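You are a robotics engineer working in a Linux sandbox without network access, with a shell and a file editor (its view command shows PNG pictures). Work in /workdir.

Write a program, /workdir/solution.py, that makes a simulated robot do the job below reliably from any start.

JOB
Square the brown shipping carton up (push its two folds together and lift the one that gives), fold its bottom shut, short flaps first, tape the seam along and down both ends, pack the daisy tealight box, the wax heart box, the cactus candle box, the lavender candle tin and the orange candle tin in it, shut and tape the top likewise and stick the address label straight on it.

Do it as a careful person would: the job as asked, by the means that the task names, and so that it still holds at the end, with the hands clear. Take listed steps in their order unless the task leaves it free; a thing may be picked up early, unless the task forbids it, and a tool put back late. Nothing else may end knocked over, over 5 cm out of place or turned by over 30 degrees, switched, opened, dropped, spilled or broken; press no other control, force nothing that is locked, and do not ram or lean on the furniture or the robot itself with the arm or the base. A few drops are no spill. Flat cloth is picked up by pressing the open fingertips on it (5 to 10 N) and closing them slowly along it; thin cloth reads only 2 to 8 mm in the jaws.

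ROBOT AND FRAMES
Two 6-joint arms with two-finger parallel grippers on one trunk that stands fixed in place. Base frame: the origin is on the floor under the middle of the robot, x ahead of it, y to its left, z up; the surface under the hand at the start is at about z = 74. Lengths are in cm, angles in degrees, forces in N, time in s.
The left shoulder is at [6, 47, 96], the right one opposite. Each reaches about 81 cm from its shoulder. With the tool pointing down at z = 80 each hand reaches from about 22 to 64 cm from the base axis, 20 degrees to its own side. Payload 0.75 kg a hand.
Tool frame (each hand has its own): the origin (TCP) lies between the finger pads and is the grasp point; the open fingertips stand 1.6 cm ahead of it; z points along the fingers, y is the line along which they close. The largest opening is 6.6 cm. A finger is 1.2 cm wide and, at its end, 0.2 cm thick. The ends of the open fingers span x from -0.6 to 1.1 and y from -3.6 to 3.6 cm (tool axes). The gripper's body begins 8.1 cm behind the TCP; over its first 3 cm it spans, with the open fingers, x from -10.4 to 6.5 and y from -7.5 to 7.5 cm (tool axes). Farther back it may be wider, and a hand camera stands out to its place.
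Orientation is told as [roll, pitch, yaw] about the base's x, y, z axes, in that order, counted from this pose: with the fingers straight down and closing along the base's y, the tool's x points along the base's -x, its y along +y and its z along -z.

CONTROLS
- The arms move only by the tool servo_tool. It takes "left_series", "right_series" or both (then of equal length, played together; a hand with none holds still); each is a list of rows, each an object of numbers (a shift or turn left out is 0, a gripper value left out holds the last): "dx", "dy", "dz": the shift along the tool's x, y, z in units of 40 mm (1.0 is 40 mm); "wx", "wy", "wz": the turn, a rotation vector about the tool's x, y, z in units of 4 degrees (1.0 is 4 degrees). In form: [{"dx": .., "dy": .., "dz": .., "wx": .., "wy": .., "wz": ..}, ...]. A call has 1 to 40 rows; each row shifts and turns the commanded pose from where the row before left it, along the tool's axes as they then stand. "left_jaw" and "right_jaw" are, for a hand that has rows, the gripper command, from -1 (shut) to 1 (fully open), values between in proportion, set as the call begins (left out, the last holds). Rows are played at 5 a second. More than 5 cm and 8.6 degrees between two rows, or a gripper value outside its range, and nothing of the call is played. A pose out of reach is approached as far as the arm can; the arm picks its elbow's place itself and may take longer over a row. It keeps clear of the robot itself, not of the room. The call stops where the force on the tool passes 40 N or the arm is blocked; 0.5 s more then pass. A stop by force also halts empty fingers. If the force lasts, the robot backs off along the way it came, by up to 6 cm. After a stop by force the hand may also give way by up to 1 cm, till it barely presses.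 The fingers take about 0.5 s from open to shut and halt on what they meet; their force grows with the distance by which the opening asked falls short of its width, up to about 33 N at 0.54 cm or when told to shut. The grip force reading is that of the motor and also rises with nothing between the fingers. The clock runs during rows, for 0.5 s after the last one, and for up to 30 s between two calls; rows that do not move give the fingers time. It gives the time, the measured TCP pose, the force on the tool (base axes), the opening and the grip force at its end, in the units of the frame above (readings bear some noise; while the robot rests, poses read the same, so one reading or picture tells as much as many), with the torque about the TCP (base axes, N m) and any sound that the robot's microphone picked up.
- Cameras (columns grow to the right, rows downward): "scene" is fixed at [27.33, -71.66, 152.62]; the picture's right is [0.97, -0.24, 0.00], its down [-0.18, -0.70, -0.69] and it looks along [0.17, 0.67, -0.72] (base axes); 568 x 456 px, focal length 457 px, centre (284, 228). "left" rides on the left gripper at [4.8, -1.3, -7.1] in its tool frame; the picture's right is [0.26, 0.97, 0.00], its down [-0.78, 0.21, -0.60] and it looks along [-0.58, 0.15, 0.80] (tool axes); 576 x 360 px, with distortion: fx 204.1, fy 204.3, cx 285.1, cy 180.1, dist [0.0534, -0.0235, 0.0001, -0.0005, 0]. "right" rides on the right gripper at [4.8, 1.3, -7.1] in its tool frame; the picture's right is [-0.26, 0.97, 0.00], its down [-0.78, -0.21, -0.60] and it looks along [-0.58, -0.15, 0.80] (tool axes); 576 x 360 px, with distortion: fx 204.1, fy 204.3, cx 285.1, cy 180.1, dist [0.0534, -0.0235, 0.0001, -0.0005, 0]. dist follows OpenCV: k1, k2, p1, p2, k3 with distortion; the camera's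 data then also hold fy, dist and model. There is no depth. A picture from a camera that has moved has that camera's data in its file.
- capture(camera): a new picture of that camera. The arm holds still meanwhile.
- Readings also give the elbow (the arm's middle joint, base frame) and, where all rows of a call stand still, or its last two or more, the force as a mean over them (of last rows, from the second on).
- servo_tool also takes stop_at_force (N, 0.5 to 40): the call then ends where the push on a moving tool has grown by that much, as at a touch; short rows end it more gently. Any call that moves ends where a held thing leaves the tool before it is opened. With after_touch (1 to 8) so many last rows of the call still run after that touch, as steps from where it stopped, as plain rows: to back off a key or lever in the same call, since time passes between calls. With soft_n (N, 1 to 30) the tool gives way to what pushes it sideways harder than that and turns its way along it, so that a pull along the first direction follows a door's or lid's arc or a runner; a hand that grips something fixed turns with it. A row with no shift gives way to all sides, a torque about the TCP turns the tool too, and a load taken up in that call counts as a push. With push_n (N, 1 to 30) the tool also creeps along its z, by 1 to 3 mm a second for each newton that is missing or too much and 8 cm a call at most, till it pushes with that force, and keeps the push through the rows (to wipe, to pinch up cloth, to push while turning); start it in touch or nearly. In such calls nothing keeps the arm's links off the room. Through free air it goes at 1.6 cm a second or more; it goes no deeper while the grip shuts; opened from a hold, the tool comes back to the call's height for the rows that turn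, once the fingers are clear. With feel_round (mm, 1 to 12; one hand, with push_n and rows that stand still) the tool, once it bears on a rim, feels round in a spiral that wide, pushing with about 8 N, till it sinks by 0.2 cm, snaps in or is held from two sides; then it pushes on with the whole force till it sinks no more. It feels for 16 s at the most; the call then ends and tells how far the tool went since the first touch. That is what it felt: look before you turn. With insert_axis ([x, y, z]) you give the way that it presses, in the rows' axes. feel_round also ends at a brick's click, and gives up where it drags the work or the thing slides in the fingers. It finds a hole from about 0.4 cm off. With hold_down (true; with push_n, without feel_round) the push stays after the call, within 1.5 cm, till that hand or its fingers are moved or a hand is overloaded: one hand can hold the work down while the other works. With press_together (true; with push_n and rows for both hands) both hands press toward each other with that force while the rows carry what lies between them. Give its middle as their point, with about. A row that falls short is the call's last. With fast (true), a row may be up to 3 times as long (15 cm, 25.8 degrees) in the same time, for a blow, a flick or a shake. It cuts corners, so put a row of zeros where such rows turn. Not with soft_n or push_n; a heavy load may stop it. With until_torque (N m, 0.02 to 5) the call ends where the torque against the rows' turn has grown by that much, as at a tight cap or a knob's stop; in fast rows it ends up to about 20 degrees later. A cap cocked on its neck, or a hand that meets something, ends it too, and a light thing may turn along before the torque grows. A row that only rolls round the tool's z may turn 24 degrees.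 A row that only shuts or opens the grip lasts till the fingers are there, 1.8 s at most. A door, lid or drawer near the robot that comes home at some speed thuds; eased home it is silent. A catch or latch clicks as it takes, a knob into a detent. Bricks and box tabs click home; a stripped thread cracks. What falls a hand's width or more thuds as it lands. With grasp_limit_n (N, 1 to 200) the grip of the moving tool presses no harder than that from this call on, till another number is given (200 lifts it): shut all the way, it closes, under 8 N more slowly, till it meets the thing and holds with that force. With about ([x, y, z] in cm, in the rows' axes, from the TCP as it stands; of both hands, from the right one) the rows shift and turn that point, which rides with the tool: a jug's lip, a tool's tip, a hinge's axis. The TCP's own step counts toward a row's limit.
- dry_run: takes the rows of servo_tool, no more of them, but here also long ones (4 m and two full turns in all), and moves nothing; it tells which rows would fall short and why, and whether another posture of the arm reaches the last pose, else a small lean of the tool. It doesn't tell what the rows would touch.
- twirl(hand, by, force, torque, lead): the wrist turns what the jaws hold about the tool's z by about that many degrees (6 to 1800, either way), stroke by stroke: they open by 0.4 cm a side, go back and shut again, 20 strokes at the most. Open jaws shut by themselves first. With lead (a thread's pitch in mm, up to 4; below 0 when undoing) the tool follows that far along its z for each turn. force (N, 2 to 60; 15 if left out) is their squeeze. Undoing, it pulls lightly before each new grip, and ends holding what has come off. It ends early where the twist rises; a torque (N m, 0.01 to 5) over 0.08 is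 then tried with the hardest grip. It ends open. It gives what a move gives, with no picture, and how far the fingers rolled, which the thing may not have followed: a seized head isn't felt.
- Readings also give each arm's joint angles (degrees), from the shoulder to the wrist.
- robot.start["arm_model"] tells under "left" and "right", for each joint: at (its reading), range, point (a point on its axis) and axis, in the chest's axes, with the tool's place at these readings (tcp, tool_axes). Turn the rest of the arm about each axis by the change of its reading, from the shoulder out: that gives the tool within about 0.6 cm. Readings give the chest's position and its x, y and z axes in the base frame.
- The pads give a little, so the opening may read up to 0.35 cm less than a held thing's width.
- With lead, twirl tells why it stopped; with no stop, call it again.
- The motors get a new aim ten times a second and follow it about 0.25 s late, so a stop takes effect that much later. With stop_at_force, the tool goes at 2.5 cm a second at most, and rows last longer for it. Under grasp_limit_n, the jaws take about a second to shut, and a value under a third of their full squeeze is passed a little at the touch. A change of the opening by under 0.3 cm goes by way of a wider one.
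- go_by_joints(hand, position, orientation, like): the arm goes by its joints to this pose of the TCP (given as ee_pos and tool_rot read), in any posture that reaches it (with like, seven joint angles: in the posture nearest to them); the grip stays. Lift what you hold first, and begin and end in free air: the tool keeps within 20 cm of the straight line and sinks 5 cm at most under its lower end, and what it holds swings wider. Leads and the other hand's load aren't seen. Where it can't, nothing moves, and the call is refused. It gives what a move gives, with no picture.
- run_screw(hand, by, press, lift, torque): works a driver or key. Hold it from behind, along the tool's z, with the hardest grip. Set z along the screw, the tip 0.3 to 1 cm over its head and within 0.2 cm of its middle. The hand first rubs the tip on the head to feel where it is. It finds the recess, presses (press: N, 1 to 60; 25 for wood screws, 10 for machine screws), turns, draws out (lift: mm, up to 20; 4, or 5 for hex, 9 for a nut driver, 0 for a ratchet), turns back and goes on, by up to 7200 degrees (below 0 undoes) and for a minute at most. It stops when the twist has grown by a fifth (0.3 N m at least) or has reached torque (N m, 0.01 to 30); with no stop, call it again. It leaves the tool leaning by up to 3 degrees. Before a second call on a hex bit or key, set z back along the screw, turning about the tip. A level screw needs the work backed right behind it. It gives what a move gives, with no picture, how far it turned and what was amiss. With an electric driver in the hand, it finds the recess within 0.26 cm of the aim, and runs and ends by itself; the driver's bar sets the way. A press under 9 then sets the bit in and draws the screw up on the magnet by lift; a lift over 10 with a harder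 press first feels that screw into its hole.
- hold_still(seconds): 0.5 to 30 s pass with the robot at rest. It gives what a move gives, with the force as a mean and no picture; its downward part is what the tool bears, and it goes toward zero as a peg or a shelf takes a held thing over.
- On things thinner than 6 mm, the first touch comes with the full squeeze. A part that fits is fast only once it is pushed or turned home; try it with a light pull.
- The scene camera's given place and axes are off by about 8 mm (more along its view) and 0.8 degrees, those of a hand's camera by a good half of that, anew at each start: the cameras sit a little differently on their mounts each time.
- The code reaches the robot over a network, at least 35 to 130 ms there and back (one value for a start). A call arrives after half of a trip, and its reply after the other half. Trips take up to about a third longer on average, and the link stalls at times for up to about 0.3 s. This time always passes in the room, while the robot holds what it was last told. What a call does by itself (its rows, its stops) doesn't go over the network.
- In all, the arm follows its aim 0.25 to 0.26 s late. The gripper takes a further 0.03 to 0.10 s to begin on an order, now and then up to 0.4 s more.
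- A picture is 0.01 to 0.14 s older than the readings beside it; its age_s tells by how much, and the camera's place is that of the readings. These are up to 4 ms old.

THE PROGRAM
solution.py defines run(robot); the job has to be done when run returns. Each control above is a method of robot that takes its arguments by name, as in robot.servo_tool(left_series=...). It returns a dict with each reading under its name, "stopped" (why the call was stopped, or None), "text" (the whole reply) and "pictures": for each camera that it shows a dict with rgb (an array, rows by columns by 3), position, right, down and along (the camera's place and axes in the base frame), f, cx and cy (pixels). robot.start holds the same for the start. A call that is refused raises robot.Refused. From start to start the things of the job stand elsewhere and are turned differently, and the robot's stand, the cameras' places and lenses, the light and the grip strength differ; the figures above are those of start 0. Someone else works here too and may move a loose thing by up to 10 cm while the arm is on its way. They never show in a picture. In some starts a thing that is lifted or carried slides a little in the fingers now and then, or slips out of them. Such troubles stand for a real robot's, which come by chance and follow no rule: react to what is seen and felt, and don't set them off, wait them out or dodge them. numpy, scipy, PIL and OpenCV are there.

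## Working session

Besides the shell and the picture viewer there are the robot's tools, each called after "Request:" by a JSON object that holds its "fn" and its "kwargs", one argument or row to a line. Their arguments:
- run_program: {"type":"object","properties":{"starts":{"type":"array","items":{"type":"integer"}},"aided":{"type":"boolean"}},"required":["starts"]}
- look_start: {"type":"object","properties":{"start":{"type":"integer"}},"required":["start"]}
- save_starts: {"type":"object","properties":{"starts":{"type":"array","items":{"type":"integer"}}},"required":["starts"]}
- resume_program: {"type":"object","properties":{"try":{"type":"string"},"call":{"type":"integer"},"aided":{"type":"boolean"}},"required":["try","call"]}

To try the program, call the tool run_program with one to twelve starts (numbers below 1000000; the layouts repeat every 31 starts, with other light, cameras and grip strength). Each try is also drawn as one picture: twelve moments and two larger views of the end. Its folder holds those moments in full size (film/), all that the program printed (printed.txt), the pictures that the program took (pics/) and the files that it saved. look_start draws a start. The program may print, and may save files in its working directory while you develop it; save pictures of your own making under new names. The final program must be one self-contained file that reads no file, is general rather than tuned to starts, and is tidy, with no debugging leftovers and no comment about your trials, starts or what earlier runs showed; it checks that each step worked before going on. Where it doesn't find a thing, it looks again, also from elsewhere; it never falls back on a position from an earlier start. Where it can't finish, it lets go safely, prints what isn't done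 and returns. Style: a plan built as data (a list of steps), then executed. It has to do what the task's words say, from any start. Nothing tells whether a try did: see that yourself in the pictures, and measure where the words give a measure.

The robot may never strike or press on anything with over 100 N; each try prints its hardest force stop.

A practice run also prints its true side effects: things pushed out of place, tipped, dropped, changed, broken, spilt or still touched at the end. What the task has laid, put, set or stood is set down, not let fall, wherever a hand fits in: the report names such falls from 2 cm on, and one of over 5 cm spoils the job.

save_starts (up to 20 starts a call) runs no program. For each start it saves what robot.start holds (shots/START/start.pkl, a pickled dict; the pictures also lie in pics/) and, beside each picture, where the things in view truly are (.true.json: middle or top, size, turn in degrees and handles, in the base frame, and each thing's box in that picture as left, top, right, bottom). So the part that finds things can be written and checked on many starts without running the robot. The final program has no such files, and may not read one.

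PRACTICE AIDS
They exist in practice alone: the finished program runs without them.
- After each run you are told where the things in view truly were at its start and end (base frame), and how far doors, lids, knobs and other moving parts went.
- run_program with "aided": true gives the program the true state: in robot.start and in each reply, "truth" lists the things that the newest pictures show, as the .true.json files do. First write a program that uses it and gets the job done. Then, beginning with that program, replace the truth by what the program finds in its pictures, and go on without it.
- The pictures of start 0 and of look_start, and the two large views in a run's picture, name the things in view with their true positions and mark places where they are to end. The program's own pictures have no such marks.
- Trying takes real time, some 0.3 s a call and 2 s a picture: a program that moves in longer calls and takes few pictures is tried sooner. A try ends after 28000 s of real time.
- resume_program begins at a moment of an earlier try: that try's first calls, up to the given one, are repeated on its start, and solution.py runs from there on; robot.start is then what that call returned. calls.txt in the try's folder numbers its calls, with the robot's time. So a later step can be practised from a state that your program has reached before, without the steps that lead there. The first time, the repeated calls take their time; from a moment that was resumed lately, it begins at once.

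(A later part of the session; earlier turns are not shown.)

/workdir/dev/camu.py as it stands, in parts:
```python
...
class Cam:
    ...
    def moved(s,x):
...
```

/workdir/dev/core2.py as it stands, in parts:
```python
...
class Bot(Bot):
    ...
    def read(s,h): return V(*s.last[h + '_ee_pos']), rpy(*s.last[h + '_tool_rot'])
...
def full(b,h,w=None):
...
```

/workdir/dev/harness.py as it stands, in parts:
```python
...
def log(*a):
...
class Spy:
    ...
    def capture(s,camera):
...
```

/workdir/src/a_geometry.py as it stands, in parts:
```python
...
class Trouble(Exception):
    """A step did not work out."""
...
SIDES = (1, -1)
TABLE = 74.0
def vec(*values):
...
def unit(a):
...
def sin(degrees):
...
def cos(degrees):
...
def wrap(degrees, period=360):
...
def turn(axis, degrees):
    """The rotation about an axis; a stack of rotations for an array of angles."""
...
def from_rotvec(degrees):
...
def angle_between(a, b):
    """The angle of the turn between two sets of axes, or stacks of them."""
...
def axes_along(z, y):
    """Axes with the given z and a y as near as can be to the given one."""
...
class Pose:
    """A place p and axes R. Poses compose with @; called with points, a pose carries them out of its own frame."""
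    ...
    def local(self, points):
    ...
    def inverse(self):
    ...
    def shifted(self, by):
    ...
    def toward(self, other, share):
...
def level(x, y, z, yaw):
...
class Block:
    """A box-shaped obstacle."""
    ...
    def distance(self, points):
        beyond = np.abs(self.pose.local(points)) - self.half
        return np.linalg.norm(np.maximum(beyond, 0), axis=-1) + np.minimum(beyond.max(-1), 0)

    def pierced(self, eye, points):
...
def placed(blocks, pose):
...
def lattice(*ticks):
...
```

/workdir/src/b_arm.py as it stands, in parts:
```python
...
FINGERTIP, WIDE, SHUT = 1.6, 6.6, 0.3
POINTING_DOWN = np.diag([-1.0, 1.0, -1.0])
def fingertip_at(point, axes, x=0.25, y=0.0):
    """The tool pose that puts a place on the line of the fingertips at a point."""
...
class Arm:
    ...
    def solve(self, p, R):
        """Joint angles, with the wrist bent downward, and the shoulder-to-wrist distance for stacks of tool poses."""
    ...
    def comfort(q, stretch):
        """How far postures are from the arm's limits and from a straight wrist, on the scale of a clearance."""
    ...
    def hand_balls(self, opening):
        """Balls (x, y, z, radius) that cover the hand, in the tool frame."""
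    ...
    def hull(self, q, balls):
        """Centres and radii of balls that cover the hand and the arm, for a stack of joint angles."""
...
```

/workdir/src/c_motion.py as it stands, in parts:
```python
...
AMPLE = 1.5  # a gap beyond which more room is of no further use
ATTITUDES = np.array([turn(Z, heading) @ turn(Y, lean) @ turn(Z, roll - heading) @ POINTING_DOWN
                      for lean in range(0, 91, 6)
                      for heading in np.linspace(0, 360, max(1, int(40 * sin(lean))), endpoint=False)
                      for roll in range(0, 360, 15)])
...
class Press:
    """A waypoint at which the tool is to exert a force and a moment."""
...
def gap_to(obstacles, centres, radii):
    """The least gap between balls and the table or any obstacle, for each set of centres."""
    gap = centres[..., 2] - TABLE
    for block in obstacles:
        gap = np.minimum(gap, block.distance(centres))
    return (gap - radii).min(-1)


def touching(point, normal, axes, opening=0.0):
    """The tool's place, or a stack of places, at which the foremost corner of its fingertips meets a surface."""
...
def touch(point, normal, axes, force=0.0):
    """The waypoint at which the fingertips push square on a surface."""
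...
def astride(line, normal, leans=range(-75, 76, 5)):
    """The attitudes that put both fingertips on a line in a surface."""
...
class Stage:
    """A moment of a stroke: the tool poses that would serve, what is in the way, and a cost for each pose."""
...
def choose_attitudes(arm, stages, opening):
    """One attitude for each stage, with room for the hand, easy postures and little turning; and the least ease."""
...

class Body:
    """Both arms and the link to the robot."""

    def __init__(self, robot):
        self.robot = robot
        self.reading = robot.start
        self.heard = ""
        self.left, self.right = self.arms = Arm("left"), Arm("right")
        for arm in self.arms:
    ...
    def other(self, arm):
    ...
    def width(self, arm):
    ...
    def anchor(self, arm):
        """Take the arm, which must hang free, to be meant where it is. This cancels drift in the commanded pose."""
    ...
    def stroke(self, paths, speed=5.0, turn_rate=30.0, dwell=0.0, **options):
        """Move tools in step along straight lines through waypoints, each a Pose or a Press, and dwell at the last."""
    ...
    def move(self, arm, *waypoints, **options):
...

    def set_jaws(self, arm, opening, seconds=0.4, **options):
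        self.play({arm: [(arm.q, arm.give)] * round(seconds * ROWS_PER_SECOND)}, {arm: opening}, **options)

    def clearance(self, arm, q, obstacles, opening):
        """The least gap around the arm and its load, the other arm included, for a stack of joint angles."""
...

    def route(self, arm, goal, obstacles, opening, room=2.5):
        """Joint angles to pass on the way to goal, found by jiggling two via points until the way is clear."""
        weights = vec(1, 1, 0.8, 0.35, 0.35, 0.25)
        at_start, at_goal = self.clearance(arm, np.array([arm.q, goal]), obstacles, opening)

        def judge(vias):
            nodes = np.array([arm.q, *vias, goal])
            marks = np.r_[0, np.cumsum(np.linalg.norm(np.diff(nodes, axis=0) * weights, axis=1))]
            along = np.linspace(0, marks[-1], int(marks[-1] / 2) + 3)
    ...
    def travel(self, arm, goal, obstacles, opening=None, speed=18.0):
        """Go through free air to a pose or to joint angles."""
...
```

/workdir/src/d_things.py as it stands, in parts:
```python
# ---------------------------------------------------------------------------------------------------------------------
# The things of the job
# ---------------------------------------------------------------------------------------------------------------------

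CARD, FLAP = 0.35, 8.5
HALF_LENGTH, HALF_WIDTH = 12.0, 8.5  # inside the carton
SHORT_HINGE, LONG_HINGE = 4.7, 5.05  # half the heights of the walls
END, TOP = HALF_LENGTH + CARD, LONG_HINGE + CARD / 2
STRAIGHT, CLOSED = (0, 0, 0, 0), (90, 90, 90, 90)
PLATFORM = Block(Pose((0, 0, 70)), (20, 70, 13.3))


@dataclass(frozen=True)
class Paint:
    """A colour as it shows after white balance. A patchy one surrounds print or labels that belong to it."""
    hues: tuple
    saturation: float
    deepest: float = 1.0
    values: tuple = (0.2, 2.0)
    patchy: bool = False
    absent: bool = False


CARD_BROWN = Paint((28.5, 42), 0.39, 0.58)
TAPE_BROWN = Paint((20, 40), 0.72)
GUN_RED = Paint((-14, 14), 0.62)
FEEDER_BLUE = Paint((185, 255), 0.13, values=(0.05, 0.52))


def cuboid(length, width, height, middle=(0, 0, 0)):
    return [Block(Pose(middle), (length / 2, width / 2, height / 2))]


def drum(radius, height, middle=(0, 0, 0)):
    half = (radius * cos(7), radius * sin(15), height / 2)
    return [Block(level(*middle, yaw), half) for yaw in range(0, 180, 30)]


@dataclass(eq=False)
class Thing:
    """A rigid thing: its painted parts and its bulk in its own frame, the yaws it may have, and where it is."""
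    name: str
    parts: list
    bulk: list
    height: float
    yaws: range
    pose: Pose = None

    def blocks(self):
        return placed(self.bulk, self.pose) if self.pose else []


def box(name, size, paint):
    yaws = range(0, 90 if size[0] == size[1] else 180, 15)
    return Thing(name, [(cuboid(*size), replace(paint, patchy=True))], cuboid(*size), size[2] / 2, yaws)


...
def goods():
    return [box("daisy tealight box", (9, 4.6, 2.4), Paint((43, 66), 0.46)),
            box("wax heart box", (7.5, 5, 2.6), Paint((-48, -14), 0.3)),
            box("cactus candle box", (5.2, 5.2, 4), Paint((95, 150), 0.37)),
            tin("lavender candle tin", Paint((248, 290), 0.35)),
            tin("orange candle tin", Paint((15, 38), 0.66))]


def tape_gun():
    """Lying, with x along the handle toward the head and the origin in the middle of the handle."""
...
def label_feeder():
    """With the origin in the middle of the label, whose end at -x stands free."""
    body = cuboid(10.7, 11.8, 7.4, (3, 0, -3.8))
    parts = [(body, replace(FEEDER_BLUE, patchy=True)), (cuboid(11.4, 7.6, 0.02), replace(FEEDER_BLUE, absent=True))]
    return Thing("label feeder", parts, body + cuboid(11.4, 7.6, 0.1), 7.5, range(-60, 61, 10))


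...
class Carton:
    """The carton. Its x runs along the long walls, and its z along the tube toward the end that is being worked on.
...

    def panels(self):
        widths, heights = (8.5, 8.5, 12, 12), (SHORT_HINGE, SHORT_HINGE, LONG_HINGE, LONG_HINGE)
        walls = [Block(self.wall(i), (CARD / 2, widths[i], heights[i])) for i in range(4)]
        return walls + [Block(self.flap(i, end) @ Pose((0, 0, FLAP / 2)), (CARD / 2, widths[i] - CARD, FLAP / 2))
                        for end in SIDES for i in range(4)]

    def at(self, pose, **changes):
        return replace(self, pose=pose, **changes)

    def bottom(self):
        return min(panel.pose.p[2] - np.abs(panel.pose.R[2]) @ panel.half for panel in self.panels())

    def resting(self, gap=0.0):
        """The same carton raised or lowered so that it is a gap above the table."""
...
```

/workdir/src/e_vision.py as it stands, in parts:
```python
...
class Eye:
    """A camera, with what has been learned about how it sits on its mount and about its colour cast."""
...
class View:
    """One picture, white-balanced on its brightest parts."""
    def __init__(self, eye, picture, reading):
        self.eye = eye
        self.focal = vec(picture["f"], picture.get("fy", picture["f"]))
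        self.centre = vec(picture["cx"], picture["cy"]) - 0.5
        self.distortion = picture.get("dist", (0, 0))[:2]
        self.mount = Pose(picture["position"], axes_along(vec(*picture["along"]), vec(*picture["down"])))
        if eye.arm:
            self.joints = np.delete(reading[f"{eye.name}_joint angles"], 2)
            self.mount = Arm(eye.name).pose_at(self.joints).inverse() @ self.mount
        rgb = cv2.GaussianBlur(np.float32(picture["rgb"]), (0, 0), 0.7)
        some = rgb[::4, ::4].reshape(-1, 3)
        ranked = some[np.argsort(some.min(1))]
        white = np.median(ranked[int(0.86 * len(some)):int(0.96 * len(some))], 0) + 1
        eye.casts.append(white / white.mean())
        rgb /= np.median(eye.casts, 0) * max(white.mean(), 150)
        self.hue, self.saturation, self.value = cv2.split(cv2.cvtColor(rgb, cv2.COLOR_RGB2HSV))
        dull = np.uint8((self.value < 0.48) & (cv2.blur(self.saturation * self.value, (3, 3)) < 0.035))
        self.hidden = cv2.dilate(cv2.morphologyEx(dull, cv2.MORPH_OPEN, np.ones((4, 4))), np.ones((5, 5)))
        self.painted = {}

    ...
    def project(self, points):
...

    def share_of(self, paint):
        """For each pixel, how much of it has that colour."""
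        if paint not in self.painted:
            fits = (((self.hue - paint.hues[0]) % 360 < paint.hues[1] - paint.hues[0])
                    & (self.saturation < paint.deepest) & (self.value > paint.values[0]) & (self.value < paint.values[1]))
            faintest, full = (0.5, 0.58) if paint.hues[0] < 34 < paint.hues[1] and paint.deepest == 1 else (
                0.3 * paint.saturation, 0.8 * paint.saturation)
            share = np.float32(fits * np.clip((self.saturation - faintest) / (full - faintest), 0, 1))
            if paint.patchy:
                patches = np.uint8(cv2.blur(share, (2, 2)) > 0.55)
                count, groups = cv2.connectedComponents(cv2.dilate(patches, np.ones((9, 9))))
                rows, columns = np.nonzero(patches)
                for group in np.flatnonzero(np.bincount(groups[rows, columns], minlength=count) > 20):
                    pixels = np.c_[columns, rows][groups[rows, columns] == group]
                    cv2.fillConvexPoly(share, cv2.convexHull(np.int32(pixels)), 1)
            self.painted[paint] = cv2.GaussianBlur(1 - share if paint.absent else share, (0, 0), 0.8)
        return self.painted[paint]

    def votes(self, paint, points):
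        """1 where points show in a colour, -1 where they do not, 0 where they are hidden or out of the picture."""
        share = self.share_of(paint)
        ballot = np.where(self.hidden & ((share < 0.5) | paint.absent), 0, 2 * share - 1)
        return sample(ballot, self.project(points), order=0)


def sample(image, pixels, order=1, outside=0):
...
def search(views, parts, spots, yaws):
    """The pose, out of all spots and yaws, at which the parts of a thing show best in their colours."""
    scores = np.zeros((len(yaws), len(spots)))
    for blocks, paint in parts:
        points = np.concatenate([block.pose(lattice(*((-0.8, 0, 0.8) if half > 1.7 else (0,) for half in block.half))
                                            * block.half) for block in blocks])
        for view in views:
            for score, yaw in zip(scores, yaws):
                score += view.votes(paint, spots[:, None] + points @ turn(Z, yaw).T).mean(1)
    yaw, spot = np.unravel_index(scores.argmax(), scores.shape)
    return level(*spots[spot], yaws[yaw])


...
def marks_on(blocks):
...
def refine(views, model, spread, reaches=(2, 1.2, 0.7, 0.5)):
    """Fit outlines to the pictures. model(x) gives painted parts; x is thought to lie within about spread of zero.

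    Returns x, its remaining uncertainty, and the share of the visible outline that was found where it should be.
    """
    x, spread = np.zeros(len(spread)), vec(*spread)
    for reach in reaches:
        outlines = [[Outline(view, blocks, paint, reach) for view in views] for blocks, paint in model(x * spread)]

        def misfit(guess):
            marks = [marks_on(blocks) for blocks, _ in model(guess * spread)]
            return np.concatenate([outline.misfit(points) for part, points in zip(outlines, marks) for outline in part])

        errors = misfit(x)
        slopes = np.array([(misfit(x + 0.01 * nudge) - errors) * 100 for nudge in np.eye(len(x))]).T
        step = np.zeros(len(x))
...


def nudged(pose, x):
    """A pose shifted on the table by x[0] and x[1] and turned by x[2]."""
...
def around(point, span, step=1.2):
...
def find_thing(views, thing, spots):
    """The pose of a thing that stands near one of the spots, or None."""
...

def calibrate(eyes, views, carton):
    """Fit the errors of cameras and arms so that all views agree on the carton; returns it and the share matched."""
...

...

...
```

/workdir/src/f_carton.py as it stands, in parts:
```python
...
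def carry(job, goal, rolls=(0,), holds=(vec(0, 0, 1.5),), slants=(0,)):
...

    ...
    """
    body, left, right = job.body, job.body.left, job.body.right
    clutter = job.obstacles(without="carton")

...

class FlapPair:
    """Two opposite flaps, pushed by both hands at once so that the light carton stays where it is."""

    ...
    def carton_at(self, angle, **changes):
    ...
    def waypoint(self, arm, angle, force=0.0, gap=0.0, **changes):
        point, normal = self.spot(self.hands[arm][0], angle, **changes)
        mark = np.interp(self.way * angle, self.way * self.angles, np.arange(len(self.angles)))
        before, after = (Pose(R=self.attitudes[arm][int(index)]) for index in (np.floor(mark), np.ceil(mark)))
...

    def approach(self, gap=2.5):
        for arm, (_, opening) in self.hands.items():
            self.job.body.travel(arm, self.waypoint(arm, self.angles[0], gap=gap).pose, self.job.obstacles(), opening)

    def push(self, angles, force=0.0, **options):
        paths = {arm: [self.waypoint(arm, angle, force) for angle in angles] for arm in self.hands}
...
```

```bash
cd /workdir && python3 - <<'E'
s=open('src/d_things.py').read()
a=s.index('@dataclass(frozen=True)\nclass Paint'); b=s.index('def cuboid')
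s=s[:a]+'''@dataclass(frozen=True)
class Tint:
    """A colour: its hues, and the saturations at which it begins, is full and ends.

    Like all paints, it gives for each pixel of a view how much of that pixel it covers.
    """
    hues: tuple
    faintest: float
    full: float
    deepest: float = 1.1

    def __call__(self, view):
        fits = (((view.hue - self.hues[0]) % 360 < self.hues[1] - self.hues[0])
                & (view.saturation < self.deepest) & (view.value > 0.2))
        return fits * np.clip((view.saturation - self.faintest) / (self.full - self.faintest), 0, 1)


@dataclass(frozen=True)
class Filled:
    """A paint together with the print and labels that it surrounds."""
    paint: object

    def __call__(self, view):
        share = np.float32(self.paint(view))
        patches = np.uint8(cv2.GaussianBlur(share, (0, 0), 0.8) > 0.55)
        groups = cv2.connectedComponents(cv2.dilate(patches, np.ones((9, 9))))[1][patches > 0]
        pixels = np.int32(np.argwhere(patches)[:, ::-1])
        for group in np.flatnonzero(np.bincount(groups) > 20):
            cv2.fillConvexPoly(share, cv2.convexHull(pixels[groups == group]), 1)
        return share


def slate(view):
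    return view.bluish * np.clip((0.7 - view.value) / 0.3, 0, 1) * (view.saturation < 0.3)


def paper(view):
    share = np.clip((view.value - 0.45) / 0.4, 0, 1) * np.clip((0.3 - view.saturation) / 0.2, 0, 1)
    return cv2.morphologyEx(share, cv2.MORPH_CLOSE, np.ones((4, 4)), anchor=(2, 2))


CARD_BROWN = Tint((28.5, 42), 0.12, 0.31, 0.58)
TAPE_BROWN = Tint((18, 40), 0.52, 0.62)
GUN_RED = Tint((-14, 14), 0.19, 0.5)


'''.replace("np.ones((4, 4)), anchor=(2, 2))","np.ones((5, 5)))")+s[b:]
s=s.replace('replace(paint, patchy=True)','Filled(paint)').replace('replace(FEEDER_BLUE, patchy=True)','Filled(slate)').replace('replace(FEEDER_BLUE, absent=True)','paper')
for o,n in(("Paint((43, 66), 0.46)","Tint((43, 66), 0.12, 0.33)"),("Paint((-48, -14), 0.3)","Tint((-48, -14), 0.08, 0.22)"),("Paint((95, 150), 0.37)","Tint((95, 150), 0.09, 0.26)"),("Paint((248, 290), 0.35)","Tint((248, 290), 0.1, 0.27)"),("Paint((15, 38), 0.66)","Tint((15, 38), 0.47, 0.55)")): s=s.replace(o,n)
s=s.replace('''PLATFORM = Block(Pose((0, 0, 70)), (20, 70, 13.3))
''','''TABLE_TOP = Block(Pose((0, 0, TABLE - 50)), (200, 200, 50))
PLATFORM = Block(Pose((0, 0, 70)), (20, 70, 13.3))
''')
s=s.replace('''    def at(self, pose, **changes):''','''    blocks = panels

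    def at(self, pose, **changes):''').replace("    blocks = panels\n\n","").replace("def panels","def blocks").replace("self.panels()","self.blocks()")
open('src/d_things.py','w').write(s)

s=open('src/e_vision.py').read()
a=s.index('        dull = np'); b=s.index('        self.hidden =')
s=s[:a]+'''        dark = np.float32(self.value < 0.48)
        blueness = cv2.blur((rgb[..., 2] - rgb[..., 0]) * dark, (7, 7)) / (cv2.blur(self.value * dark, (7, 7)) + 0.02)
        self.bluish = cv2.dilate(np.uint8(blueness > 0.06), np.ones((5, 5)))
        dull = np.uint8(dark * (cv2.blur(self.saturation * self.value, (3, 3)) < 0.04) * (1 - self.bluish))
'''+s[b:]
a=s.index('    def share_of'); b=s.index('    def votes')
s=s[:a]+'''    def share_of(self, paint):
        if paint not in self.painted:
            self.painted[paint] = cv2.GaussianBlur(np.float32(paint(self)), (0, 0), 0.8)
        return self.painted[paint]

'''+s[b:]
s=s.replace("self.hidden & ((share < 0.5) | paint.absent)","self.hidden & (share < 0.5)")
s=s.replace('''    scores = np.zeros((len(yaws), len(spots)))
''','''    promise = sum(view.votes(parts[0][1], spots) for view in views)
    spots = spots[promise >= min(promise.max() - 1, 0) + 0.01]
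    scores = np.zeros((len(yaws), len(spots)))
''').replace("promise >= min(promise.max() - 1, 0) + 0.01","promise >= min(promise.max(), 0)").replace(".panels()",".blocks()")
s=s.replace('''def calibrate(''','''def find_carton(views, carton, span):
    """The carton as it shows within a span of where it is expected, with its skew and flaps, or None."""
    pose = carton.pose
    if span:
        parts = [(carton.at(Pose(R=pose.R)).blocks(), CARD_BROWN)]
        pose = search(views, parts, around(pose.p, span, 1.5), range(-30, 31, 6)) @ Pose(R=pose.R)
    loose = max(carton.upper + carton.lower) < 60

    def shaped(x):
        return carton.at(nudged(pose, x), skew=carton.skew + x[3], upper=tuple(carton.upper + x[4:])).resting()

    spread = (2, 2, 6, 10 * (loose and carton.skew < 80), *(2 if angle > 85 else 5 for angle in carton.upper))
    x, doubt, matched = refine(views, lambda x: [(shaped(x).blocks(), CARD_BROWN)], spread, (3, 2, 1.2, 0.7, 0.5))
    log('   carton', span, shaped(x).pose.p, round(shaped(x).pose.yaw, 1), round(shaped(x).skew, 1), np.round(shaped(x).upper), doubt[:4], round(matched, 2))
    return shaped(x) if matched > 0.55 and doubt[:2].max() < 0.3 and doubt[2] < 1.5 else None


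def find_table_edge(view):
    """The x at which the bright table top begins."""
    ticks = np.arange(12, 42, 0.25)
    pixels = view.project(lattice(ticks, np.arange(-45, 25, 1.5), (TABLE,))).reshape(len(ticks), -1, 2)
    rise = np.clip(np.diff(sample(view.share_of(paper), pixels, outside=1), axis=0), 0, None).mean(1)
    return ticks[np.convolve(rise, np.ones(3), "same").argmax()]


def calibrate(''')
open('src/e_vision.py','w').write(s)

s=open('src/c_motion.py').read()
s=s.replace('''    """The least gap between balls and the table or any obstacle, for each set of centres."""
    gap = centres[..., 2] - TABLE
    for block in obstacles:
        gap = np.minimum(gap, block.distance(centres))
''','''    """The least gap, as far as it matters, between balls and obstacles, for each set of centres."""
    gap = np.full(centres.shape[:-1], 12.0)
    low, high = centres.reshape(-1, 3).min(0), centres.reshape(-1, 3).max(0)
    for block in obstacles:
        extent = np.abs(block.pose.R) @ block.half + 9
        if (block.pose.p + extent > low).all() and (block.pose.p - extent < high).all():
            gap = np.minimum(gap, block.distance(centres))
''')
s=s.replace('''    def set_jaws(''','''    def settle(self, arm, pose, tolerance=0.2, **options):
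        """Move to a pose in free air, and make up for what the soft joints leave over."""
        for _ in range(3):
            self.move(arm, pose, **options)
            self.anchor(arm)
            if np.linalg.norm(arm.pose.p - pose.p) < tolerance:
                break

    def lag(self, arm):
        """How far the tool is from where it is meant to be."""
        return self.tool(arm).p - arm.pose.p

    def set_jaws(''')
s=s.replace('''    def route(''','''    def ease(self, arm, places, attitudes, obstacles, opening):
        """For a stack of tool poses, the lesser of comfort and clearance, and the joint angles."""
        q, stretch = arm.solve(places, attitudes)
        ease = arm.comfort(q, stretch)
        usable = ease > 0
        if usable.any():
            ease[usable] = np.minimum(ease[usable], self.clearance(arm, q[usable], obstacles, opening))
        return ease, q

    def route(''')
open('src/c_motion.py','w').write(s)
s=open('src/a_geometry.py').read()
s=s.replace('''        return np.linalg.norm(np.maximum(beyond, 0), axis=-1) + np.minimum(beyond.max(-1), 0)
''','''        outside = np.maximum(beyond, 0)
        inside = np.minimum(np.maximum(np.maximum(beyond[..., 0], beyond[..., 1]), beyond[..., 2]), 0)
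        return np.sqrt(np.einsum("...i,...i", outside, outside)) + inside
''').replace("@dataclass\nclass Block","@dataclass(eq=False)\nclass Block")
open('src/a_geometry.py','w').write(s)
E
git mv 2>/dev/null; mv src/f_carton.py src/g_carton.py
cat > src/f_job.py <<'E'
# ---------------------------------------------------------------------------------------------------------------------
# What the robot knows of the job, and how it keeps that up to date
# ---------------------------------------------------------------------------------------------------------------------

FREE_DEPTH = 39.0  # of the table, in front of the leaflet and the supplies
REST_POSTURES = lattice(range(0, 81, 10), (-28,), (112,), (0,), (70,), (0,))


class Job:
    def __init__(self, robot):
        self.body = Body(robot)
        self.left, self.right = self.body.arms
        self.scene = Eye("scene")
        self.eyes = {arm: Eye(arm.name, arm) for arm in self.body.arms}
        self.lookout = vec(*robot.start["pictures"]["scene"]["position"])
        self.edge = find_table_edge(View(self.scene, robot.start["pictures"]["scene"], robot.start))
        self.carton = None
        self.gun, self.feeder, self.goods = tape_gun(), label_feeder(), goods()
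        self.homes = {}  # for a hand that holds something, the tool pose at which it can be put down again

    def obstacles(self, *without):
        leaflet = Pose((self.edge + FREE_DEPTH, -17, TABLE), turn(Y, 30)) @ Pose((10, 0, 20))
        fixtures = [TABLE_TOP, PLATFORM, Block(leaflet, (10, 28, 22)),
                    Block(Pose((self.edge + FREE_DEPTH + 14, -85, TABLE)), (15, 21, 22)),
                    Block(Pose((50, -95, TABLE)), (30, 22, 6))]
        things = [thing for thing in (self.carton, self.gun, self.feeder, *self.goods) if thing and thing not in without]
        return [block for block in fixtures if block not in without] + [b for thing in things for b in thing.blocks()]

    def table_spots(self):
        return lattice(np.arange(self.edge + 1, self.edge + FREE_DEPTH + 14, 1.4), np.arange(-70, 36, 1.4), (TABLE,))

    def look(self, *arms, scene=True):
        eyes = [self.scene] * scene + [self.eyes[arm] for arm in arms]
        return [View(eye, self.body.robot.capture(camera=eye.name)["pictures"][eye.name], self.body.reading)
                for eye in eyes]

    def shadow(self, arm, q, target):
        """For a stack of joint angles, the share of a target's surroundings that the arm hides from the scene camera."""
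        centres, radii = arm.hull(q, arm.hand_balls(WIDE))
        rays = unit(target + lattice(*[(-12, 0, 12)] * 2, (-4, 8)) - self.lookout)
        offsets = centres - self.lookout
        aside = (offsets ** 2).sum(-1, keepdims=True) - (offsets @ rays.T) ** 2
        return (aside < (radii[:, None] + 1) ** 2).any(1).mean(1)

    def rest(self, *arms):
        """Fold arms away, out of the scene camera's sight of the work."""
        for arm in arms:
            cost = self.shadow(arm, REST_POSTURES, vec(self.edge + 18, -12, TABLE + 4)) + REST_POSTURES[:, 0] / 1000
            if np.abs(REST_POSTURES[cost.argmin()] - arm.q).max() > 5:
                self.body.travel(arm, REST_POSTURES[cost.argmin()], self.obstacles())

    def outlooks(self, arm, target, distance):
        """Joint angles, and tool attitudes, from which the hand's camera sees a target past its fingers."""
        attitudes = ATTITUDES[ATTITUDES[:, 2, 2] < -0.45][::3]
        q, stretch = arm.solve(target - attitudes @ vec(0.28 * (10 - distance), 0, distance), attitudes)
        kept = np.flatnonzero(arm.comfort(q, stretch) > 1)
        if len(kept):
            kept = kept[self.body.clearance(arm, q[kept], self.obstacles(), WIDE) > 4]
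        return q[kept], attitudes[kept]

    def face(self, arm, target, distance=20, swerve=0):
        """Turn a hand's camera on a target, from a direction about swerve degrees off the present one."""
        for farther in (0, 6, 14, 25):
            q, attitudes = self.outlooks(arm, target, distance + farther)
            if len(q):
                cost = (np.abs(angle_between(attitudes, arm.pose.R) - swerve) / 200 + attitudes[:, 2, 2]
                        + np.abs(q - arm.q).max(1) / 600 + self.shadow(arm, q, target))
                self.body.travel(arm, q[cost.argmin()], self.obstacles())
                if arm.opening != WIDE:
                    self.body.set_jaws(arm, WIDE)
                return

    def find(self, thing, views):
        """Bring the pose of a thing up to date; where the views do not show it, look again from elsewhere."""
        last, thing.pose = thing.pose, None
        spots = self.table_spots() + thing.height * Z
        spots = spots[gap_to(self.obstacles(TABLE_TOP), spots[:, None], 0) > 0.5]
        thing.pose = last
        sweep = [last.p] * 2 if last else []
        sweep += [vec(self.edge + ahead, y, TABLE) for y in ((-55, -30) if thing is self.gun else (15, -10))
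                  for ahead in (12, 30)]
        for attempt, target in enumerate([*sweep, None]):
            near = np.linalg.norm(spots - last.p, axis=1) < 14 if last and attempt < 2 else slice(None)
            if pose := find_thing(views, thing, spots[near]):
                thing.pose = pose
                return
            if target is not None:
                arm = self.left if target[1] > -5 and thing is not self.gun else self.right
                self.face(arm, target, swerve=50)
                views = self.look(arm)
        raise Trouble(f"the {thing.name} is not to be seen")

    def survey_carton(self):
        """Step back from the carton and measure it with all cameras."""
        for swerve in (0, 50, 50):
            for arm in self.body.arms:
                self.face(arm, self.carton.pose(-4 * arm.sign, 0, 0), 26, swerve)
            views = self.look(*self.body.arms)
            if carton := find_carton(views, self.carton, 0) or find_carton(views, self.carton, 15):
                self.carton = carton
                return views
        raise Trouble("the carton is not to be seen in the shape that it should have")

    def confirm_carton(self):
        """A last look, with the hands about to touch, to see that the carton is still in its place."""
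        views = self.look(*self.body.arms)
        carton = find_carton(views, self.carton, 0) or find_carton(views, self.carton, 15)
        if carton and (np.linalg.norm(carton.pose.p - self.carton.pose.p) > 1.2
                       or angle_between(carton.pose.R, self.carton.pose.R) > 5):
            self.carton = carton
            raise Trouble("the carton has been moved")


def spot_flat_carton(job):
    """Find the flat carton, its bottom flaps toward the robot, with the scene camera."""
    flat = Carton(Pose(R=turn(X, -90)), skew=88)
    views = job.look()
    spots = job.table_spots()[::2] + (flat.resting().pose.p[2] - TABLE) * Z
    rough = search(views, [(flat.blocks(), CARD_BROWN)], spots, range(48, 133, 6))
    job.carton, matched = calibrate([job.scene], views, flat.at(rough @ flat.pose))
    if matched < 0.6:
        raise Trouble("the flat carton is not to be seen")
    return views


def learn_arms(job):
    """Picture the flat carton from many sides with each hand, and learn from that where hands and cameras truly are."""
    job.rest(job.right, job.left)
    views, seen_at = spot_flat_carton(job), job.carton.pose
    for arm in job.body.arms:
        options = [job.outlooks(arm, seen_at(along, 0, 0), distance) for along in (-8, 8) for distance in (15, 24)]
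        q, attitudes = (np.concatenate(column) for column in zip(*options))
        chosen = [np.abs(q[:, 5]).argmin()]
        while len(chosen) < 7:
            chosen.append(np.min([angle_between(attitudes, attitudes[index]) + 0.3 * np.abs(q - q[index])[:, :5].sum(1)
                                  for index in chosen], 0).argmax())
        while chosen:
            chosen.sort(key=lambda index: np.abs(q[index] - arm.q).max())
            job.body.travel(arm, q[chosen.pop(0)], job.obstacles(), WIDE)
            views += job.look(arm, scene=False)
        job.rest(arm)
    spot_flat_carton(job)
    if np.linalg.norm(job.carton.pose(12, 0, 0) - seen_at(12, 0, 0)) > 0.6:
        raise Trouble("the carton has been moved")
    job.carton, matched = calibrate([job.scene, *job.eyes.values()], views, job.carton)
    job.edge = find_table_edge(views[0])
    for arm in job.body.arms:
        job.body.anchor(arm)
    log('   cal', round(matched, 2), job.edge, *(np.r_[a.zero_error, a.base_error].round(1) for a in job.body.arms))
    if matched < 0.75:
        raise Trouble("the pictures of the carton do not agree")


def survey_table(job):
    """Find the tape gun, the label feeder and the goods."""
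    job.face(job.right, vec(job.edge + 20, -52, TABLE))
    job.find(job.gun, job.look(job.right))
    job.rest(job.right)
    views = job.look()
    for ahead in (14, 30):
        job.face(job.left, vec(job.edge + ahead, 14, TABLE), 22, swerve=40)
        views += job.look(job.left, scene=False)
    for thing in (job.feeder, *job.goods):
        job.find(thing, views)


E
python3 - <<'E'
s=open('/workdir/src/d_things.py').read().replace("@dataclass\nclass Carton","@dataclass(eq=False)\nclass Carton"); open('/workdir/src/d_things.py','w').write(s)
s=open('/workdir/src/g_carton.py').read()
fp=s[s.index('class FlapPair'):].replace('.panels()','.blocks()').replace('job.obstacles(without="carton")','job.obstacles(job.carton)')
fp=fp.replace('''self.job.obstacles(), opening)
''','''self.job.obstacles(), opening)
        self.job.confirm_carton()
''')
open('/workdir/src/g_carton.py','w').write('''# ---------------------------------------------------------------------------------------------------------------------
# Handling the carton
# ---------------------------------------------------------------------------------------------------------------------

WORKING_YAW, PACKING_YAW = 130, 105
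OVERFOLD = 131  # creases spring back to about 0.6 of the farthest that they have been bent


def square_up(job):
    """Push the two folds together and lift the right one; then fold on past square, so that the creases take a set."""
    body, left, right = job.body, job.left, job.right
    job.survey_carton()
    carton, clutter = job.carton, job.obstacles(job.carton)
    ground = level(*carton.pose(HALF_WIDTH * sin(carton.skew) - HALF_LENGTH, 0, 0)[:2], TABLE, carton.pose.yaw)
    along, first = ground.R[:, 0], 90 - carton.skew

    def opened(angle):
        """The carton opened to an angle, and the places at its folds where the hands bear on it."""
        base = ground @ Pose(R=turn(Y, -max(angle - 90, 0)))
        middle = vec(HALF_LENGTH - HALF_WIDTH * cos(angle), 0, CARD + HALF_WIDTH * sin(angle))
        folds = {left: base(2 * HALF_LENGTH, 0, 0), right: base(2 * HALF_WIDTH * vec(-cos(angle), 0, sin(angle))) - 0.5 * Z}
        return carton.at(base @ Pose(middle, turn(X, -90)), skew=90 - angle), folds

    def place(arm, fold, axes):
        return np.where(Z, touching(fold, Z, axes), touching(fold, -arm.sign * along, axes))

    keys, attitudes = (first, 90, 110, OVERFOLD), {}
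    options = {left: ATTITUDES[(ATTITUDES[..., 2] @ along < -0.3) & (ATTITUDES[:, 2, 2] < -0.4)],
               right: np.array([axes_along(-Z, side * ground.R[:, 1]) for side in SIDES])}
    for arm, opening in ((left, SHUT), (right, WIDE)):
        stages = [Stage(place(arm, folds[arm], options[arm]), options[arm], clutter + shape.blocks())
                  for shape, folds in map(opened, keys)]
        stages.insert(0, replace(stages[0], places=stages[0].places - arm.sign * along))
        attitudes[arm], e = choose_attitudes(arm, stages, opening)
        log('   ease', arm.name, round(e, 2))

    def hands(angle, squeeze, lift=0.0):
        folds = opened(angle)[1]
        inward = {right: unit(folds[left] - folds[right])}
        inward[left] = -inward[right] * (1, 1, np.clip((angle - 90) / 10, 0, 1))
        axes = {arm: attitude_at(angle, keys, attitudes[arm][1:]) for arm in body.arms}
        return {arm: Pose(place(arm, folds[arm] + squeeze * inward[arm] + lift * Z, axes[arm]), axes[arm])
                for arm in body.arms}

    for arm, opening in ((left, SHUT), (right, WIDE)):
        body.travel(arm, hands(first, -1, 5)[arm], job.obstacles(), opening)
    job.confirm_carton()
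    body.together(hands(first, -1, 5), hands(first, -1))
    body.together(hands(first, 0.8), speed=2)
    body.together(*(hands(angle, 0.8) for angle in np.linspace(first, OVERFOLD, 30)), dwell=8)
    dbg(job, 'over')
    body.together(*(hands(angle, 0.5) for angle in np.linspace(OVERFOLD, 70, 14)), hands(64, -1, 0.5), hands(64, -1.5, 5))
    job.carton = opened(70)[0]
    job.survey_carton()
    if abs(job.carton.skew) > 35:
        raise Trouble("the carton has not stayed open")


def free_place(job, y, yaw):
    """A pose for the carton within reach of both hands, as near to this y as the things on the table allow."""
    ideal = vec(max(job.edge + 13, 40), y, TABLE + 3)
    spots = ideal + lattice(np.arange(-1, 4.1), np.arange(-8, 2.1), (0,))
    footprint = lattice(np.linspace(-END, END, 13), np.linspace(-9, 9, 9), (0,)) @ turn(Z, yaw).T
    gap = gap_to(job.obstacles(job.carton, TABLE_TOP), spots[:, None] + footprint, 0)
    return level(*spots[(np.linalg.norm(spots - ideal, axis=1) + np.maximum(3.5 - gap, 0) ** 2 * 2).argmin()], yaw)


def way_of(carton, goal, roll, hold, clutter):
    """The carton, squared, at the key moments of being lifted, rolled about its x, carried and set down at a goal."""
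    start = replace(carton, skew=0.0).resting()
    swing = wrap(goal.yaw - start.pose.yaw)
    end = start.at(Pose(goal.p, turn(Z, swing) @ start.pose.R @ turn(X, roll))).resting()
    aloft = []
    for share in np.linspace(0, 1, 3 + abs(roll) // 18):
        advance = min(share * (1 + abs(roll) // 180), 1)
        spot = start.pose(hold) + advance * (end.pose(hold) - start.pose(hold))
        axes = turn(Z, swing * advance) @ start.pose.R @ turn(X, roll * share)
        for gap in (2.5, 4.5, 6.5, 9) if roll else (0.3,):
            key = start.at(Pose(spot - axes @ hold, axes)).resting(gap)
            if gap_to(clutter, marks_on(key.blocks()), 0) > 1:
                break
        aloft.append(key)
    heights = vec(*(key.pose(hold)[2] for key in aloft))
    arch = np.minimum(np.maximum.accumulate(heights), np.maximum.accumulate(heights[::-1])[::-1])
    return [start, *(key.at(key.pose.shifted(rise * Z)) for key, rise in zip(aloft, arch - heights)), end]


def carry(job, goal, rolls=(0,), hold=vec(0, 0, 1.5), slants=(0, 20, -20), force=6.0):
    """Carry the carton between the hands to a goal, rolling it on the way by the handiest of the given angles.

    The open right hand steers one end wall with both fingertips; the shut left one is the pivot at the other.
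    """
    body, left, right = job.body, job.left, job.right
    clutter = job.obstacles(job.carton)

    def plan(arm, way, options, opening):
        stages = []
        for key in way:
            attitudes = options(key.pose.R)
            places = touching(key.pose(hold - arm.sign * END * X), -arm.sign * key.pose.R[:, 0], attitudes)
            stages.append(Stage(places, attitudes, clutter + key.blocks()))
        return choose_attitudes(arm, stages, opening)

    plans = []
    for way in (way_of(job.carton, goal, roll, hold, clutter) for roll in rolls):
        for line in turn(X, slants)[..., 1]:
            plans.append((way, *plan(right, way, lambda axes: astride(axes @ line, -axes[:, 0]), WIDE)))
    way, steering, _ = max(plans, key=lambda option: round(option[2], 1))
    pivoting, e = plan(left, way, lambda axes: ATTITUDES[ATTITUDES[..., 2] @ axes[:, 0] < -0.5], SHUT)
    log('   carry', goal.p[:2], [round(float(p[2]), 1) for p in plans], round(e, 1))

    def hands(index, push, gap=0.0, pose=None):
        pose = pose or way[index].pose
        return {arm: touch(pose(hold - arm.sign * (END + gap) * X), -arm.sign * pose.R[:, 0], attitudes[index], push)
                for arm, attitudes in ((left, pivoting), (right, steering))}

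    ready = hands(0, 0, 2 + 5 * abs(sin(job.carton.skew)), job.carton.pose)
    for arm, opening in ((right, WIDE), (left, SHUT)):
        body.travel(arm, ready[arm].pose, job.obstacles(), opening)
    job.confirm_carton()
    body.together(hands(0, 0), hands(0, force), speed=2.5)
    dbg(job, 'held')
    body.together(*(hands(index, force) for index in range(1, len(way))), speed=7)
    job.carton = way[-1]
    dbg(job, 'down')
    body.together(hands(-1, 0), hands(-1, 0, 2.5), speed=2.5)
    if job.carton.pose.R[2, 2] < 0:
        job.carton = Carton(job.carton.pose @ Pose(R=turn(X, 180)), 0.0, STRAIGHT, CLOSED)


def bring_to(job, y, yaw):
    """See that the carton stands square at its place, and push it there if it does not."""
    for attempt in range(3):
        job.survey_carton()
        goal = free_place(job, y, yaw)
        if (np.linalg.norm((job.carton.pose.p - goal.p)[:2]) < 2.5 and abs(job.carton.pose.yaw - yaw) < 7
                and abs(job.carton.skew) < 7 + 4 * attempt):
            return
        carry(job, goal, force=6.0 if job.goods[0].pose else 10.0)
    raise Trouble("the carton does not stay in its place")


def stand_bottom_up(job):
    if job.carton.pose.R[2, 2] < 0.5:
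        carry(job, free_place(job, -15, WORKING_YAW), (90,), vec(0, 0, 0), (0, -20, 20, -40, 40))
    bring_to(job, -15, WORKING_YAW)


def turn_upright(job):
    if job.carton.lower != CLOSED:
        carry(job, free_place(job, -21, PACKING_YAW), (180, -180), vec(0, 0, -1.5))
    bring_to(job, -21, PACKING_YAW)


'''+fp+'''def fold_short_flaps(job):
    """Fold the short flaps well into the carton, so that they stay about level when they are let go."""
    pair = FlapPair(job, {job.left: (0, WIDE), job.right: (1, WIDE)}, [(0, 7), (45, 6.5), (90, 5.5), (135, 4)])
    pair.approach()
    pair.push(np.linspace(0, 135, 19), dwell=7)
    dbg(job, 'short over')
    pair.push(np.linspace(135, 60, 7))
    job.body.together({arm: arm.pose @ Pose((0, 0, -7)) for arm in job.body.arms})
    job.carton = replace(pair.carton_at(82), skew=0.0)
    bring_to(job, -15, WORKING_YAW)
    if min(job.carton.upper[:2]) < 68:
        raise Trouble("a short flap has sprung back up")


def fold_long_flaps(job):
    """Fold the long flaps shut, and leave the left hand holding both down with a finger on either side of the seam."""
    body, left, right, pose = job.body, job.left, job.right, job.carton.pose
    first = min(*job.carton.upper[2:], -3)
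    pair = FlapPair(job, {left: (3, SHUT), right: (2, WIDE)}, [(first, 7.3), (5, 7.3), (40, 7.3), (90, 6.3)], along=4)
    pair.approach()
    pair.push(np.linspace(first, 8, 6))
    for angle in (16, 24, 32, 40):  # the flaps need time to ride over the corners of the short ones
        pair.push([angle], speed=1.5, dwell=1)
        dbg(job, f'long {angle}', False)
    pair.push(np.linspace(45, 88, 7))
    pair.push([90], force=4)
    dbg(job, 'long shut')
    job.carton = replace(job.carton, upper=CLOSED)
    if max(body.lag(arm)[2] for arm in body.arms) > 1.2:
        raise Trouble("the long flaps do not lie flat")
    options = np.concatenate([astride(pose.R @ turn(Z, slant)[:, 1], Z) for slant in range(-40, 41, 10)])
    spot = pose(7.5, 0, TOP)
    ease, q = body.ease(left, touching(spot + 1.5 * Z, Z, options), options, job.obstacles(), WIDE)
    axes = options[(np.minimum(ease, 1) - np.abs(q - left.q).max(1) / 150).argmax()]
    log('   straddle', round(pair.ease, 1), ease.max().round(1), angle_between(axes, left.pose.R).round())
    body.move(left, touch(pose(7, -2.5, TOP + 0.8), Z, axes), touch(spot + 0.8 * Z, Z, axes), speed=3.5)
    body.set_jaws(left, WIDE)
    body.move(left, touch(spot, Z, axes, 10), speed=2)
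    body.move(right, right.pose @ Pose((0, 0, -7)))
    body.anchor(right)
    dbg(job, 'straddled')


def open_wide(job):
    """Bend the long top flaps outward, to make room for the hand."""
    course = [(angle, 6.2) for angle in (0, -30, -60, -90)]
    pair = FlapPair(job, {job.left: (3, SHUT), job.right: (2, SHUT)}, course, along=7)
    log('   splay', round(pair.ease, 1))
    pair.approach(1.8)
    pair.push(np.linspace(0, -90, 10), dwell=4)
    dbg(job, 'splayed')
    job.body.together({arm: arm.pose.shifted(9 * Z - 2 * arm.pose.R[:, 2]) for arm in job.body.arms})
    job.carton = pair.carton_at(-52)
    bring_to(job, -21, PACKING_YAW)
    if max(job.carton.upper[2:]) > -35:
        raise Trouble("the long flaps have sprung back up")


''')
s=open('/workdir/src/c_motion.py').read()
s=s.replace('''    def settle(''','''    def together(self, *moments, **options):
        """Move both tools through moments, each a waypoint for either arm."""
        self.stroke({arm: [moment[arm] for moment in moments] for arm in self.arms}, **options)

    def settle(''')
s=s.replace('''class Body:''','''def attitude_at(value, keys, attitudes):
    """The attitude at a value between rising keys."""
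    mark = np.interp(value, keys, np.arange(len(keys)))
    return Pose(R=attitudes[int(mark)]).toward(Pose(R=attitudes[int(np.ceil(mark))]), mark % 1).R


class Body:''')
open('/workdir/src/c_motion.py','w').write(s)
s=open('/workdir/src/g_carton.py').read()
a=s.index("        mark = np.interp(self.way * angle"); b=s.index("    def approach")
s=s[:a]+'''        axes = attitude_at(self.way * angle, self.way * self.angles, self.attitudes[arm])
        return touch(point + gap * normal, normal, axes, force)

'''+s[b:]
s=s.replace(", **changes","")
open('/workdir/src/g_carton.py','w').write(s)
E
cat > src/h_tape.py <<'E'
# ---------------------------------------------------------------------------------------------------------------------
# Taping
# ---------------------------------------------------------------------------------------------------------------------

ROLLER, ROLLER_RADIUS = vec(23.55, -3.35, 0), 1.1
GUN_WEIGHT, GUN_MIDDLE = 2.8, vec(11.5, 1.5, 0)
GUN_BALLS = np.array([(x, 0, 0, 1.7) for x in (-4.5, -2, 0.5, 3, 5.5)]
                     + [(13.2 + 3 * cos(angle), 2.55 + 3 * sin(angle), 0, 3.2) for angle in range(0, 360, 45)]
                     + [(x, y, 1.6 * side, 1.4) for side in SIDES for x, y in (ROLLER[:2], (21.5, -1.8), (19, -1.5))])
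GUN_GRASP = Pose((4.5, 0, -0.7), axes_along(vec(sin(35), 0, -cos(35)), -Y))
GUN_HANG = Pose((4.7, -0.1, -0.95), axes_along(vec(sin(51), 0, -cos(51)), -Y))  # sunk until its handle meets the hand
GRIP_STIFFNESS = 0.7  # N m per degree

# Stretches of the tape's way. For each point: x and z on the carton, the way that the surface faces there, the gun's
# lean, and the forces that press the roller on and pull it along.
UP_THE_FIRST_END = [[(-END, 0, -90, -51, 4, 0)],
                    [(-END, 1.5, -90, -53, 4, 2), (-END, 4.3, -90, -54, 4, 1.5)]]
ONTO_THE_SEAM = [[(-END, TOP, -45, -54, 5, 1.5), (-12, TOP, 0, -25, 7, 1), (-9, TOP, 0, -20, 9, 1)],
                 [(-5.5, TOP, 0, -20, 10, 0.8)], [(-2, TOP, 0, -20, 10, 0.5)]]
ALONG_THE_SEAM = [[(1, TOP, 0, 5, 9, 0.5)], [(4, TOP, 0, 22, 9, 0.5)], [(7.5, TOP, 0, 25, 9, 0.5)],
                  [(11.3, TOP, 0, 30, 9, 0.5)]]
DOWN_THE_SECOND_END = [[(END + 0.3, TOP, 45, 40, 0, 1), (END + 0.4, 3.8, 90, 52, 0, 0), (END + 0.3, 2.6, 90, 60, 0, 0),
                        (END, 2.6, 90, 60, 7, 0)],
                       [(END, 0, 90, 60, 9, 0.5)]]
CUT = [(END, 0, 90, lean, 6, 1) for lean in (50, 42, 38, 34, 30)]


def roller_at(carton, grip, x, z, facing, lean, push=0.0, pull=0.0):
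    """The waypoint at which the gun's roller bears on the carton."""
    outward, onward = carton.R @ turn(Y, facing)[:, 2], carton.R @ turn(Y, facing)[:, 0]
    axes = carton.R @ turn(Y, lean) @ np.c_[-Z, -X, Y]
    gun = Pose(carton(x, -0.4, z) + ROLLER_RADIUS * outward - axes @ ROLLER, axes)
    tool, force = gun @ grip, pull * onward - push * outward
    moment = np.cross(gun(ROLLER) - tool.p, force) / 100
    return Press(Pose(tool.p, turn(axes[:, 2], moment @ axes[:, 2] / GRIP_STIFFNESS) @ tool.R), force + GUN_WEIGHT * Z,
                 moment + np.cross(gun(GUN_MIDDLE) - tool.p, GUN_WEIGHT * Z) / 100)


def take_gun(job):
    body, right, gun = job.body, job.right, job.gun
    if right in job.homes:
        return
    hover_over(job, right, gun, lambda: (gun.pose @ GUN_GRASP).shifted(9 * Z), 5)
    grasp = gun.pose @ GUN_GRASP
    body.settle(right, grasp.shifted(4 * Z))
    body.settle(right, grasp, 0.3)
    body.set_jaws(right, 0, 0.6)
    if not 1.7 < body.width(right) < 2.7:
        body.set_jaws(right, 5)
        raise Trouble("the hand has missed the tape gun's handle")
    job.homes[right], right.opening = grasp, body.width(right)
    right.load = np.c_[GUN_HANG.local(GUN_BALLS[:, :3]), GUN_BALLS[:, 3]]
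    body.move(right, grasp.shifted(9 * Z))
    body.anchor(right)


def gun_in_hand(job, views):
    """The tool's pose on the gun, as the pictures show it."""
    tool = job.body.tool(job.right)

    def grip(x):
        return GUN_HANG @ Pose(x[:3], from_rotvec(x[3:]))

    def model(x):
        return [(placed(blocks, tool @ grip(x).inverse()), paint) for blocks, paint in job.gun.parts]

    x, d, matched = refine(views, model, (0.4, 0.1, 0.4, 1, 5, 1), (1.5, 1, 0.6, 0.4))
    log('   in hand', x, d, round(matched, 2))
    return grip(x) if matched > 0.45 else GUN_HANG


def lay_tape(job, grip, stretches):
    """Roll the gun along stretches, pressing harder wherever the tape is not heard to come off the roll."""
    body, harder = job.body, 0.0
    for stretch in stretches:
        for attempt in range(4):
            points = [(*point[:4], point[4] + harder * (point[4] > 0), point[5]) for point in stretch[-bool(attempt):]]
            body.move(job.right, *(roller_at(job.carton.pose, grip, *point) for point in points), speed=3, turn_rate=15)
            dbg(job, ('tape', grip, points[-1]), False)
            if "snap" in body.heard:
                raise Trouble("the tape has parted")
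            if "rip" in body.heard or harder >= 6:
                break
            harder += 2


def tape_seam(job):
    """One strip of tape: up the near end, along the seam, down the far end, and cut."""
    body, left, right = job.body, job.left, job.right
    take_gun(job)
    start = (-END - 3.5, 1.5, -90, -51)
    body.travel(right, roller_at(job.carton.pose, GUN_HANG, *start).pose, job.obstacles(job.gun))
    views = job.look(left, right)
    job.carton = find_carton(views, job.carton, 0) or job.carton
    pose, grip = job.carton.pose, gun_in_hand(job, views)
    body.settle(right, roller_at(pose, grip, -END - 1.5, 0, -90, -51).pose, 0.3)
    dbg(job, ('tape', grip, 'ready'))
    lay_tape(job, grip, UP_THE_FIRST_END)
    lay_tape(job, grip, ONTO_THE_SEAM)

    gun_lane = Block(pose @ Pose((10, 6, 30)), (40, 10, 24))
    spot = pose(4, -6.3, TOP)
    ease, q = body.ease(left, touching(spot + 1.5 * Z, Z, ATTITUDES), ATTITUDES, job.obstacles() + [gun_lane], SHUT)
    axes = ATTITUDES[(np.minimum(ease, 1) - np.abs(q - left.q).max(1) / 150).argmax()]
    log('   beside', ease.max().round(1), angle_between(axes, left.pose.R).round())
    body.move(left, left.pose.shifted(2.5 * Z))
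    body.anchor(left)
    body.set_jaws(left, SHUT)
    body.settle(left, touch(spot + 1.5 * Z, Z, axes).pose, 0.4)
    body.move(left, touch(spot, Z, axes), touch(spot, Z, axes, 16), speed=2)

    lay_tape(job, grip, ALONG_THE_SEAM)
    lay_tape(job, grip, DOWN_THE_SECOND_END)
    dbg(job, 'far wall')
    for point in CUT:
        body.move(right, roller_at(pose, grip, *point), speed=3, turn_rate=15)
        dbg(job, ('tape', grip, point), False)
        if "snap" in body.heard:
            break
    body.move(right, roller_at(pose, grip, END + 3, 1, 90, 38), roller_at(pose, grip, END + 4, 9, 90, 38))
    body.anchor(right)
    body.move(left, left.pose.shifted(6 * Z))
    body.anchor(left)


def put_back(job, arm):
    """Set what a hand holds down where it was picked up."""
    home = job.homes[arm]
    job.body.travel(arm, home.shifted(9 * Z), job.obstacles(job.gun))
    job.body.move(arm, home, speed=4)
    release(job, arm)


def return_gun(job):
    if job.right in job.homes:
        put_back(job, job.right)
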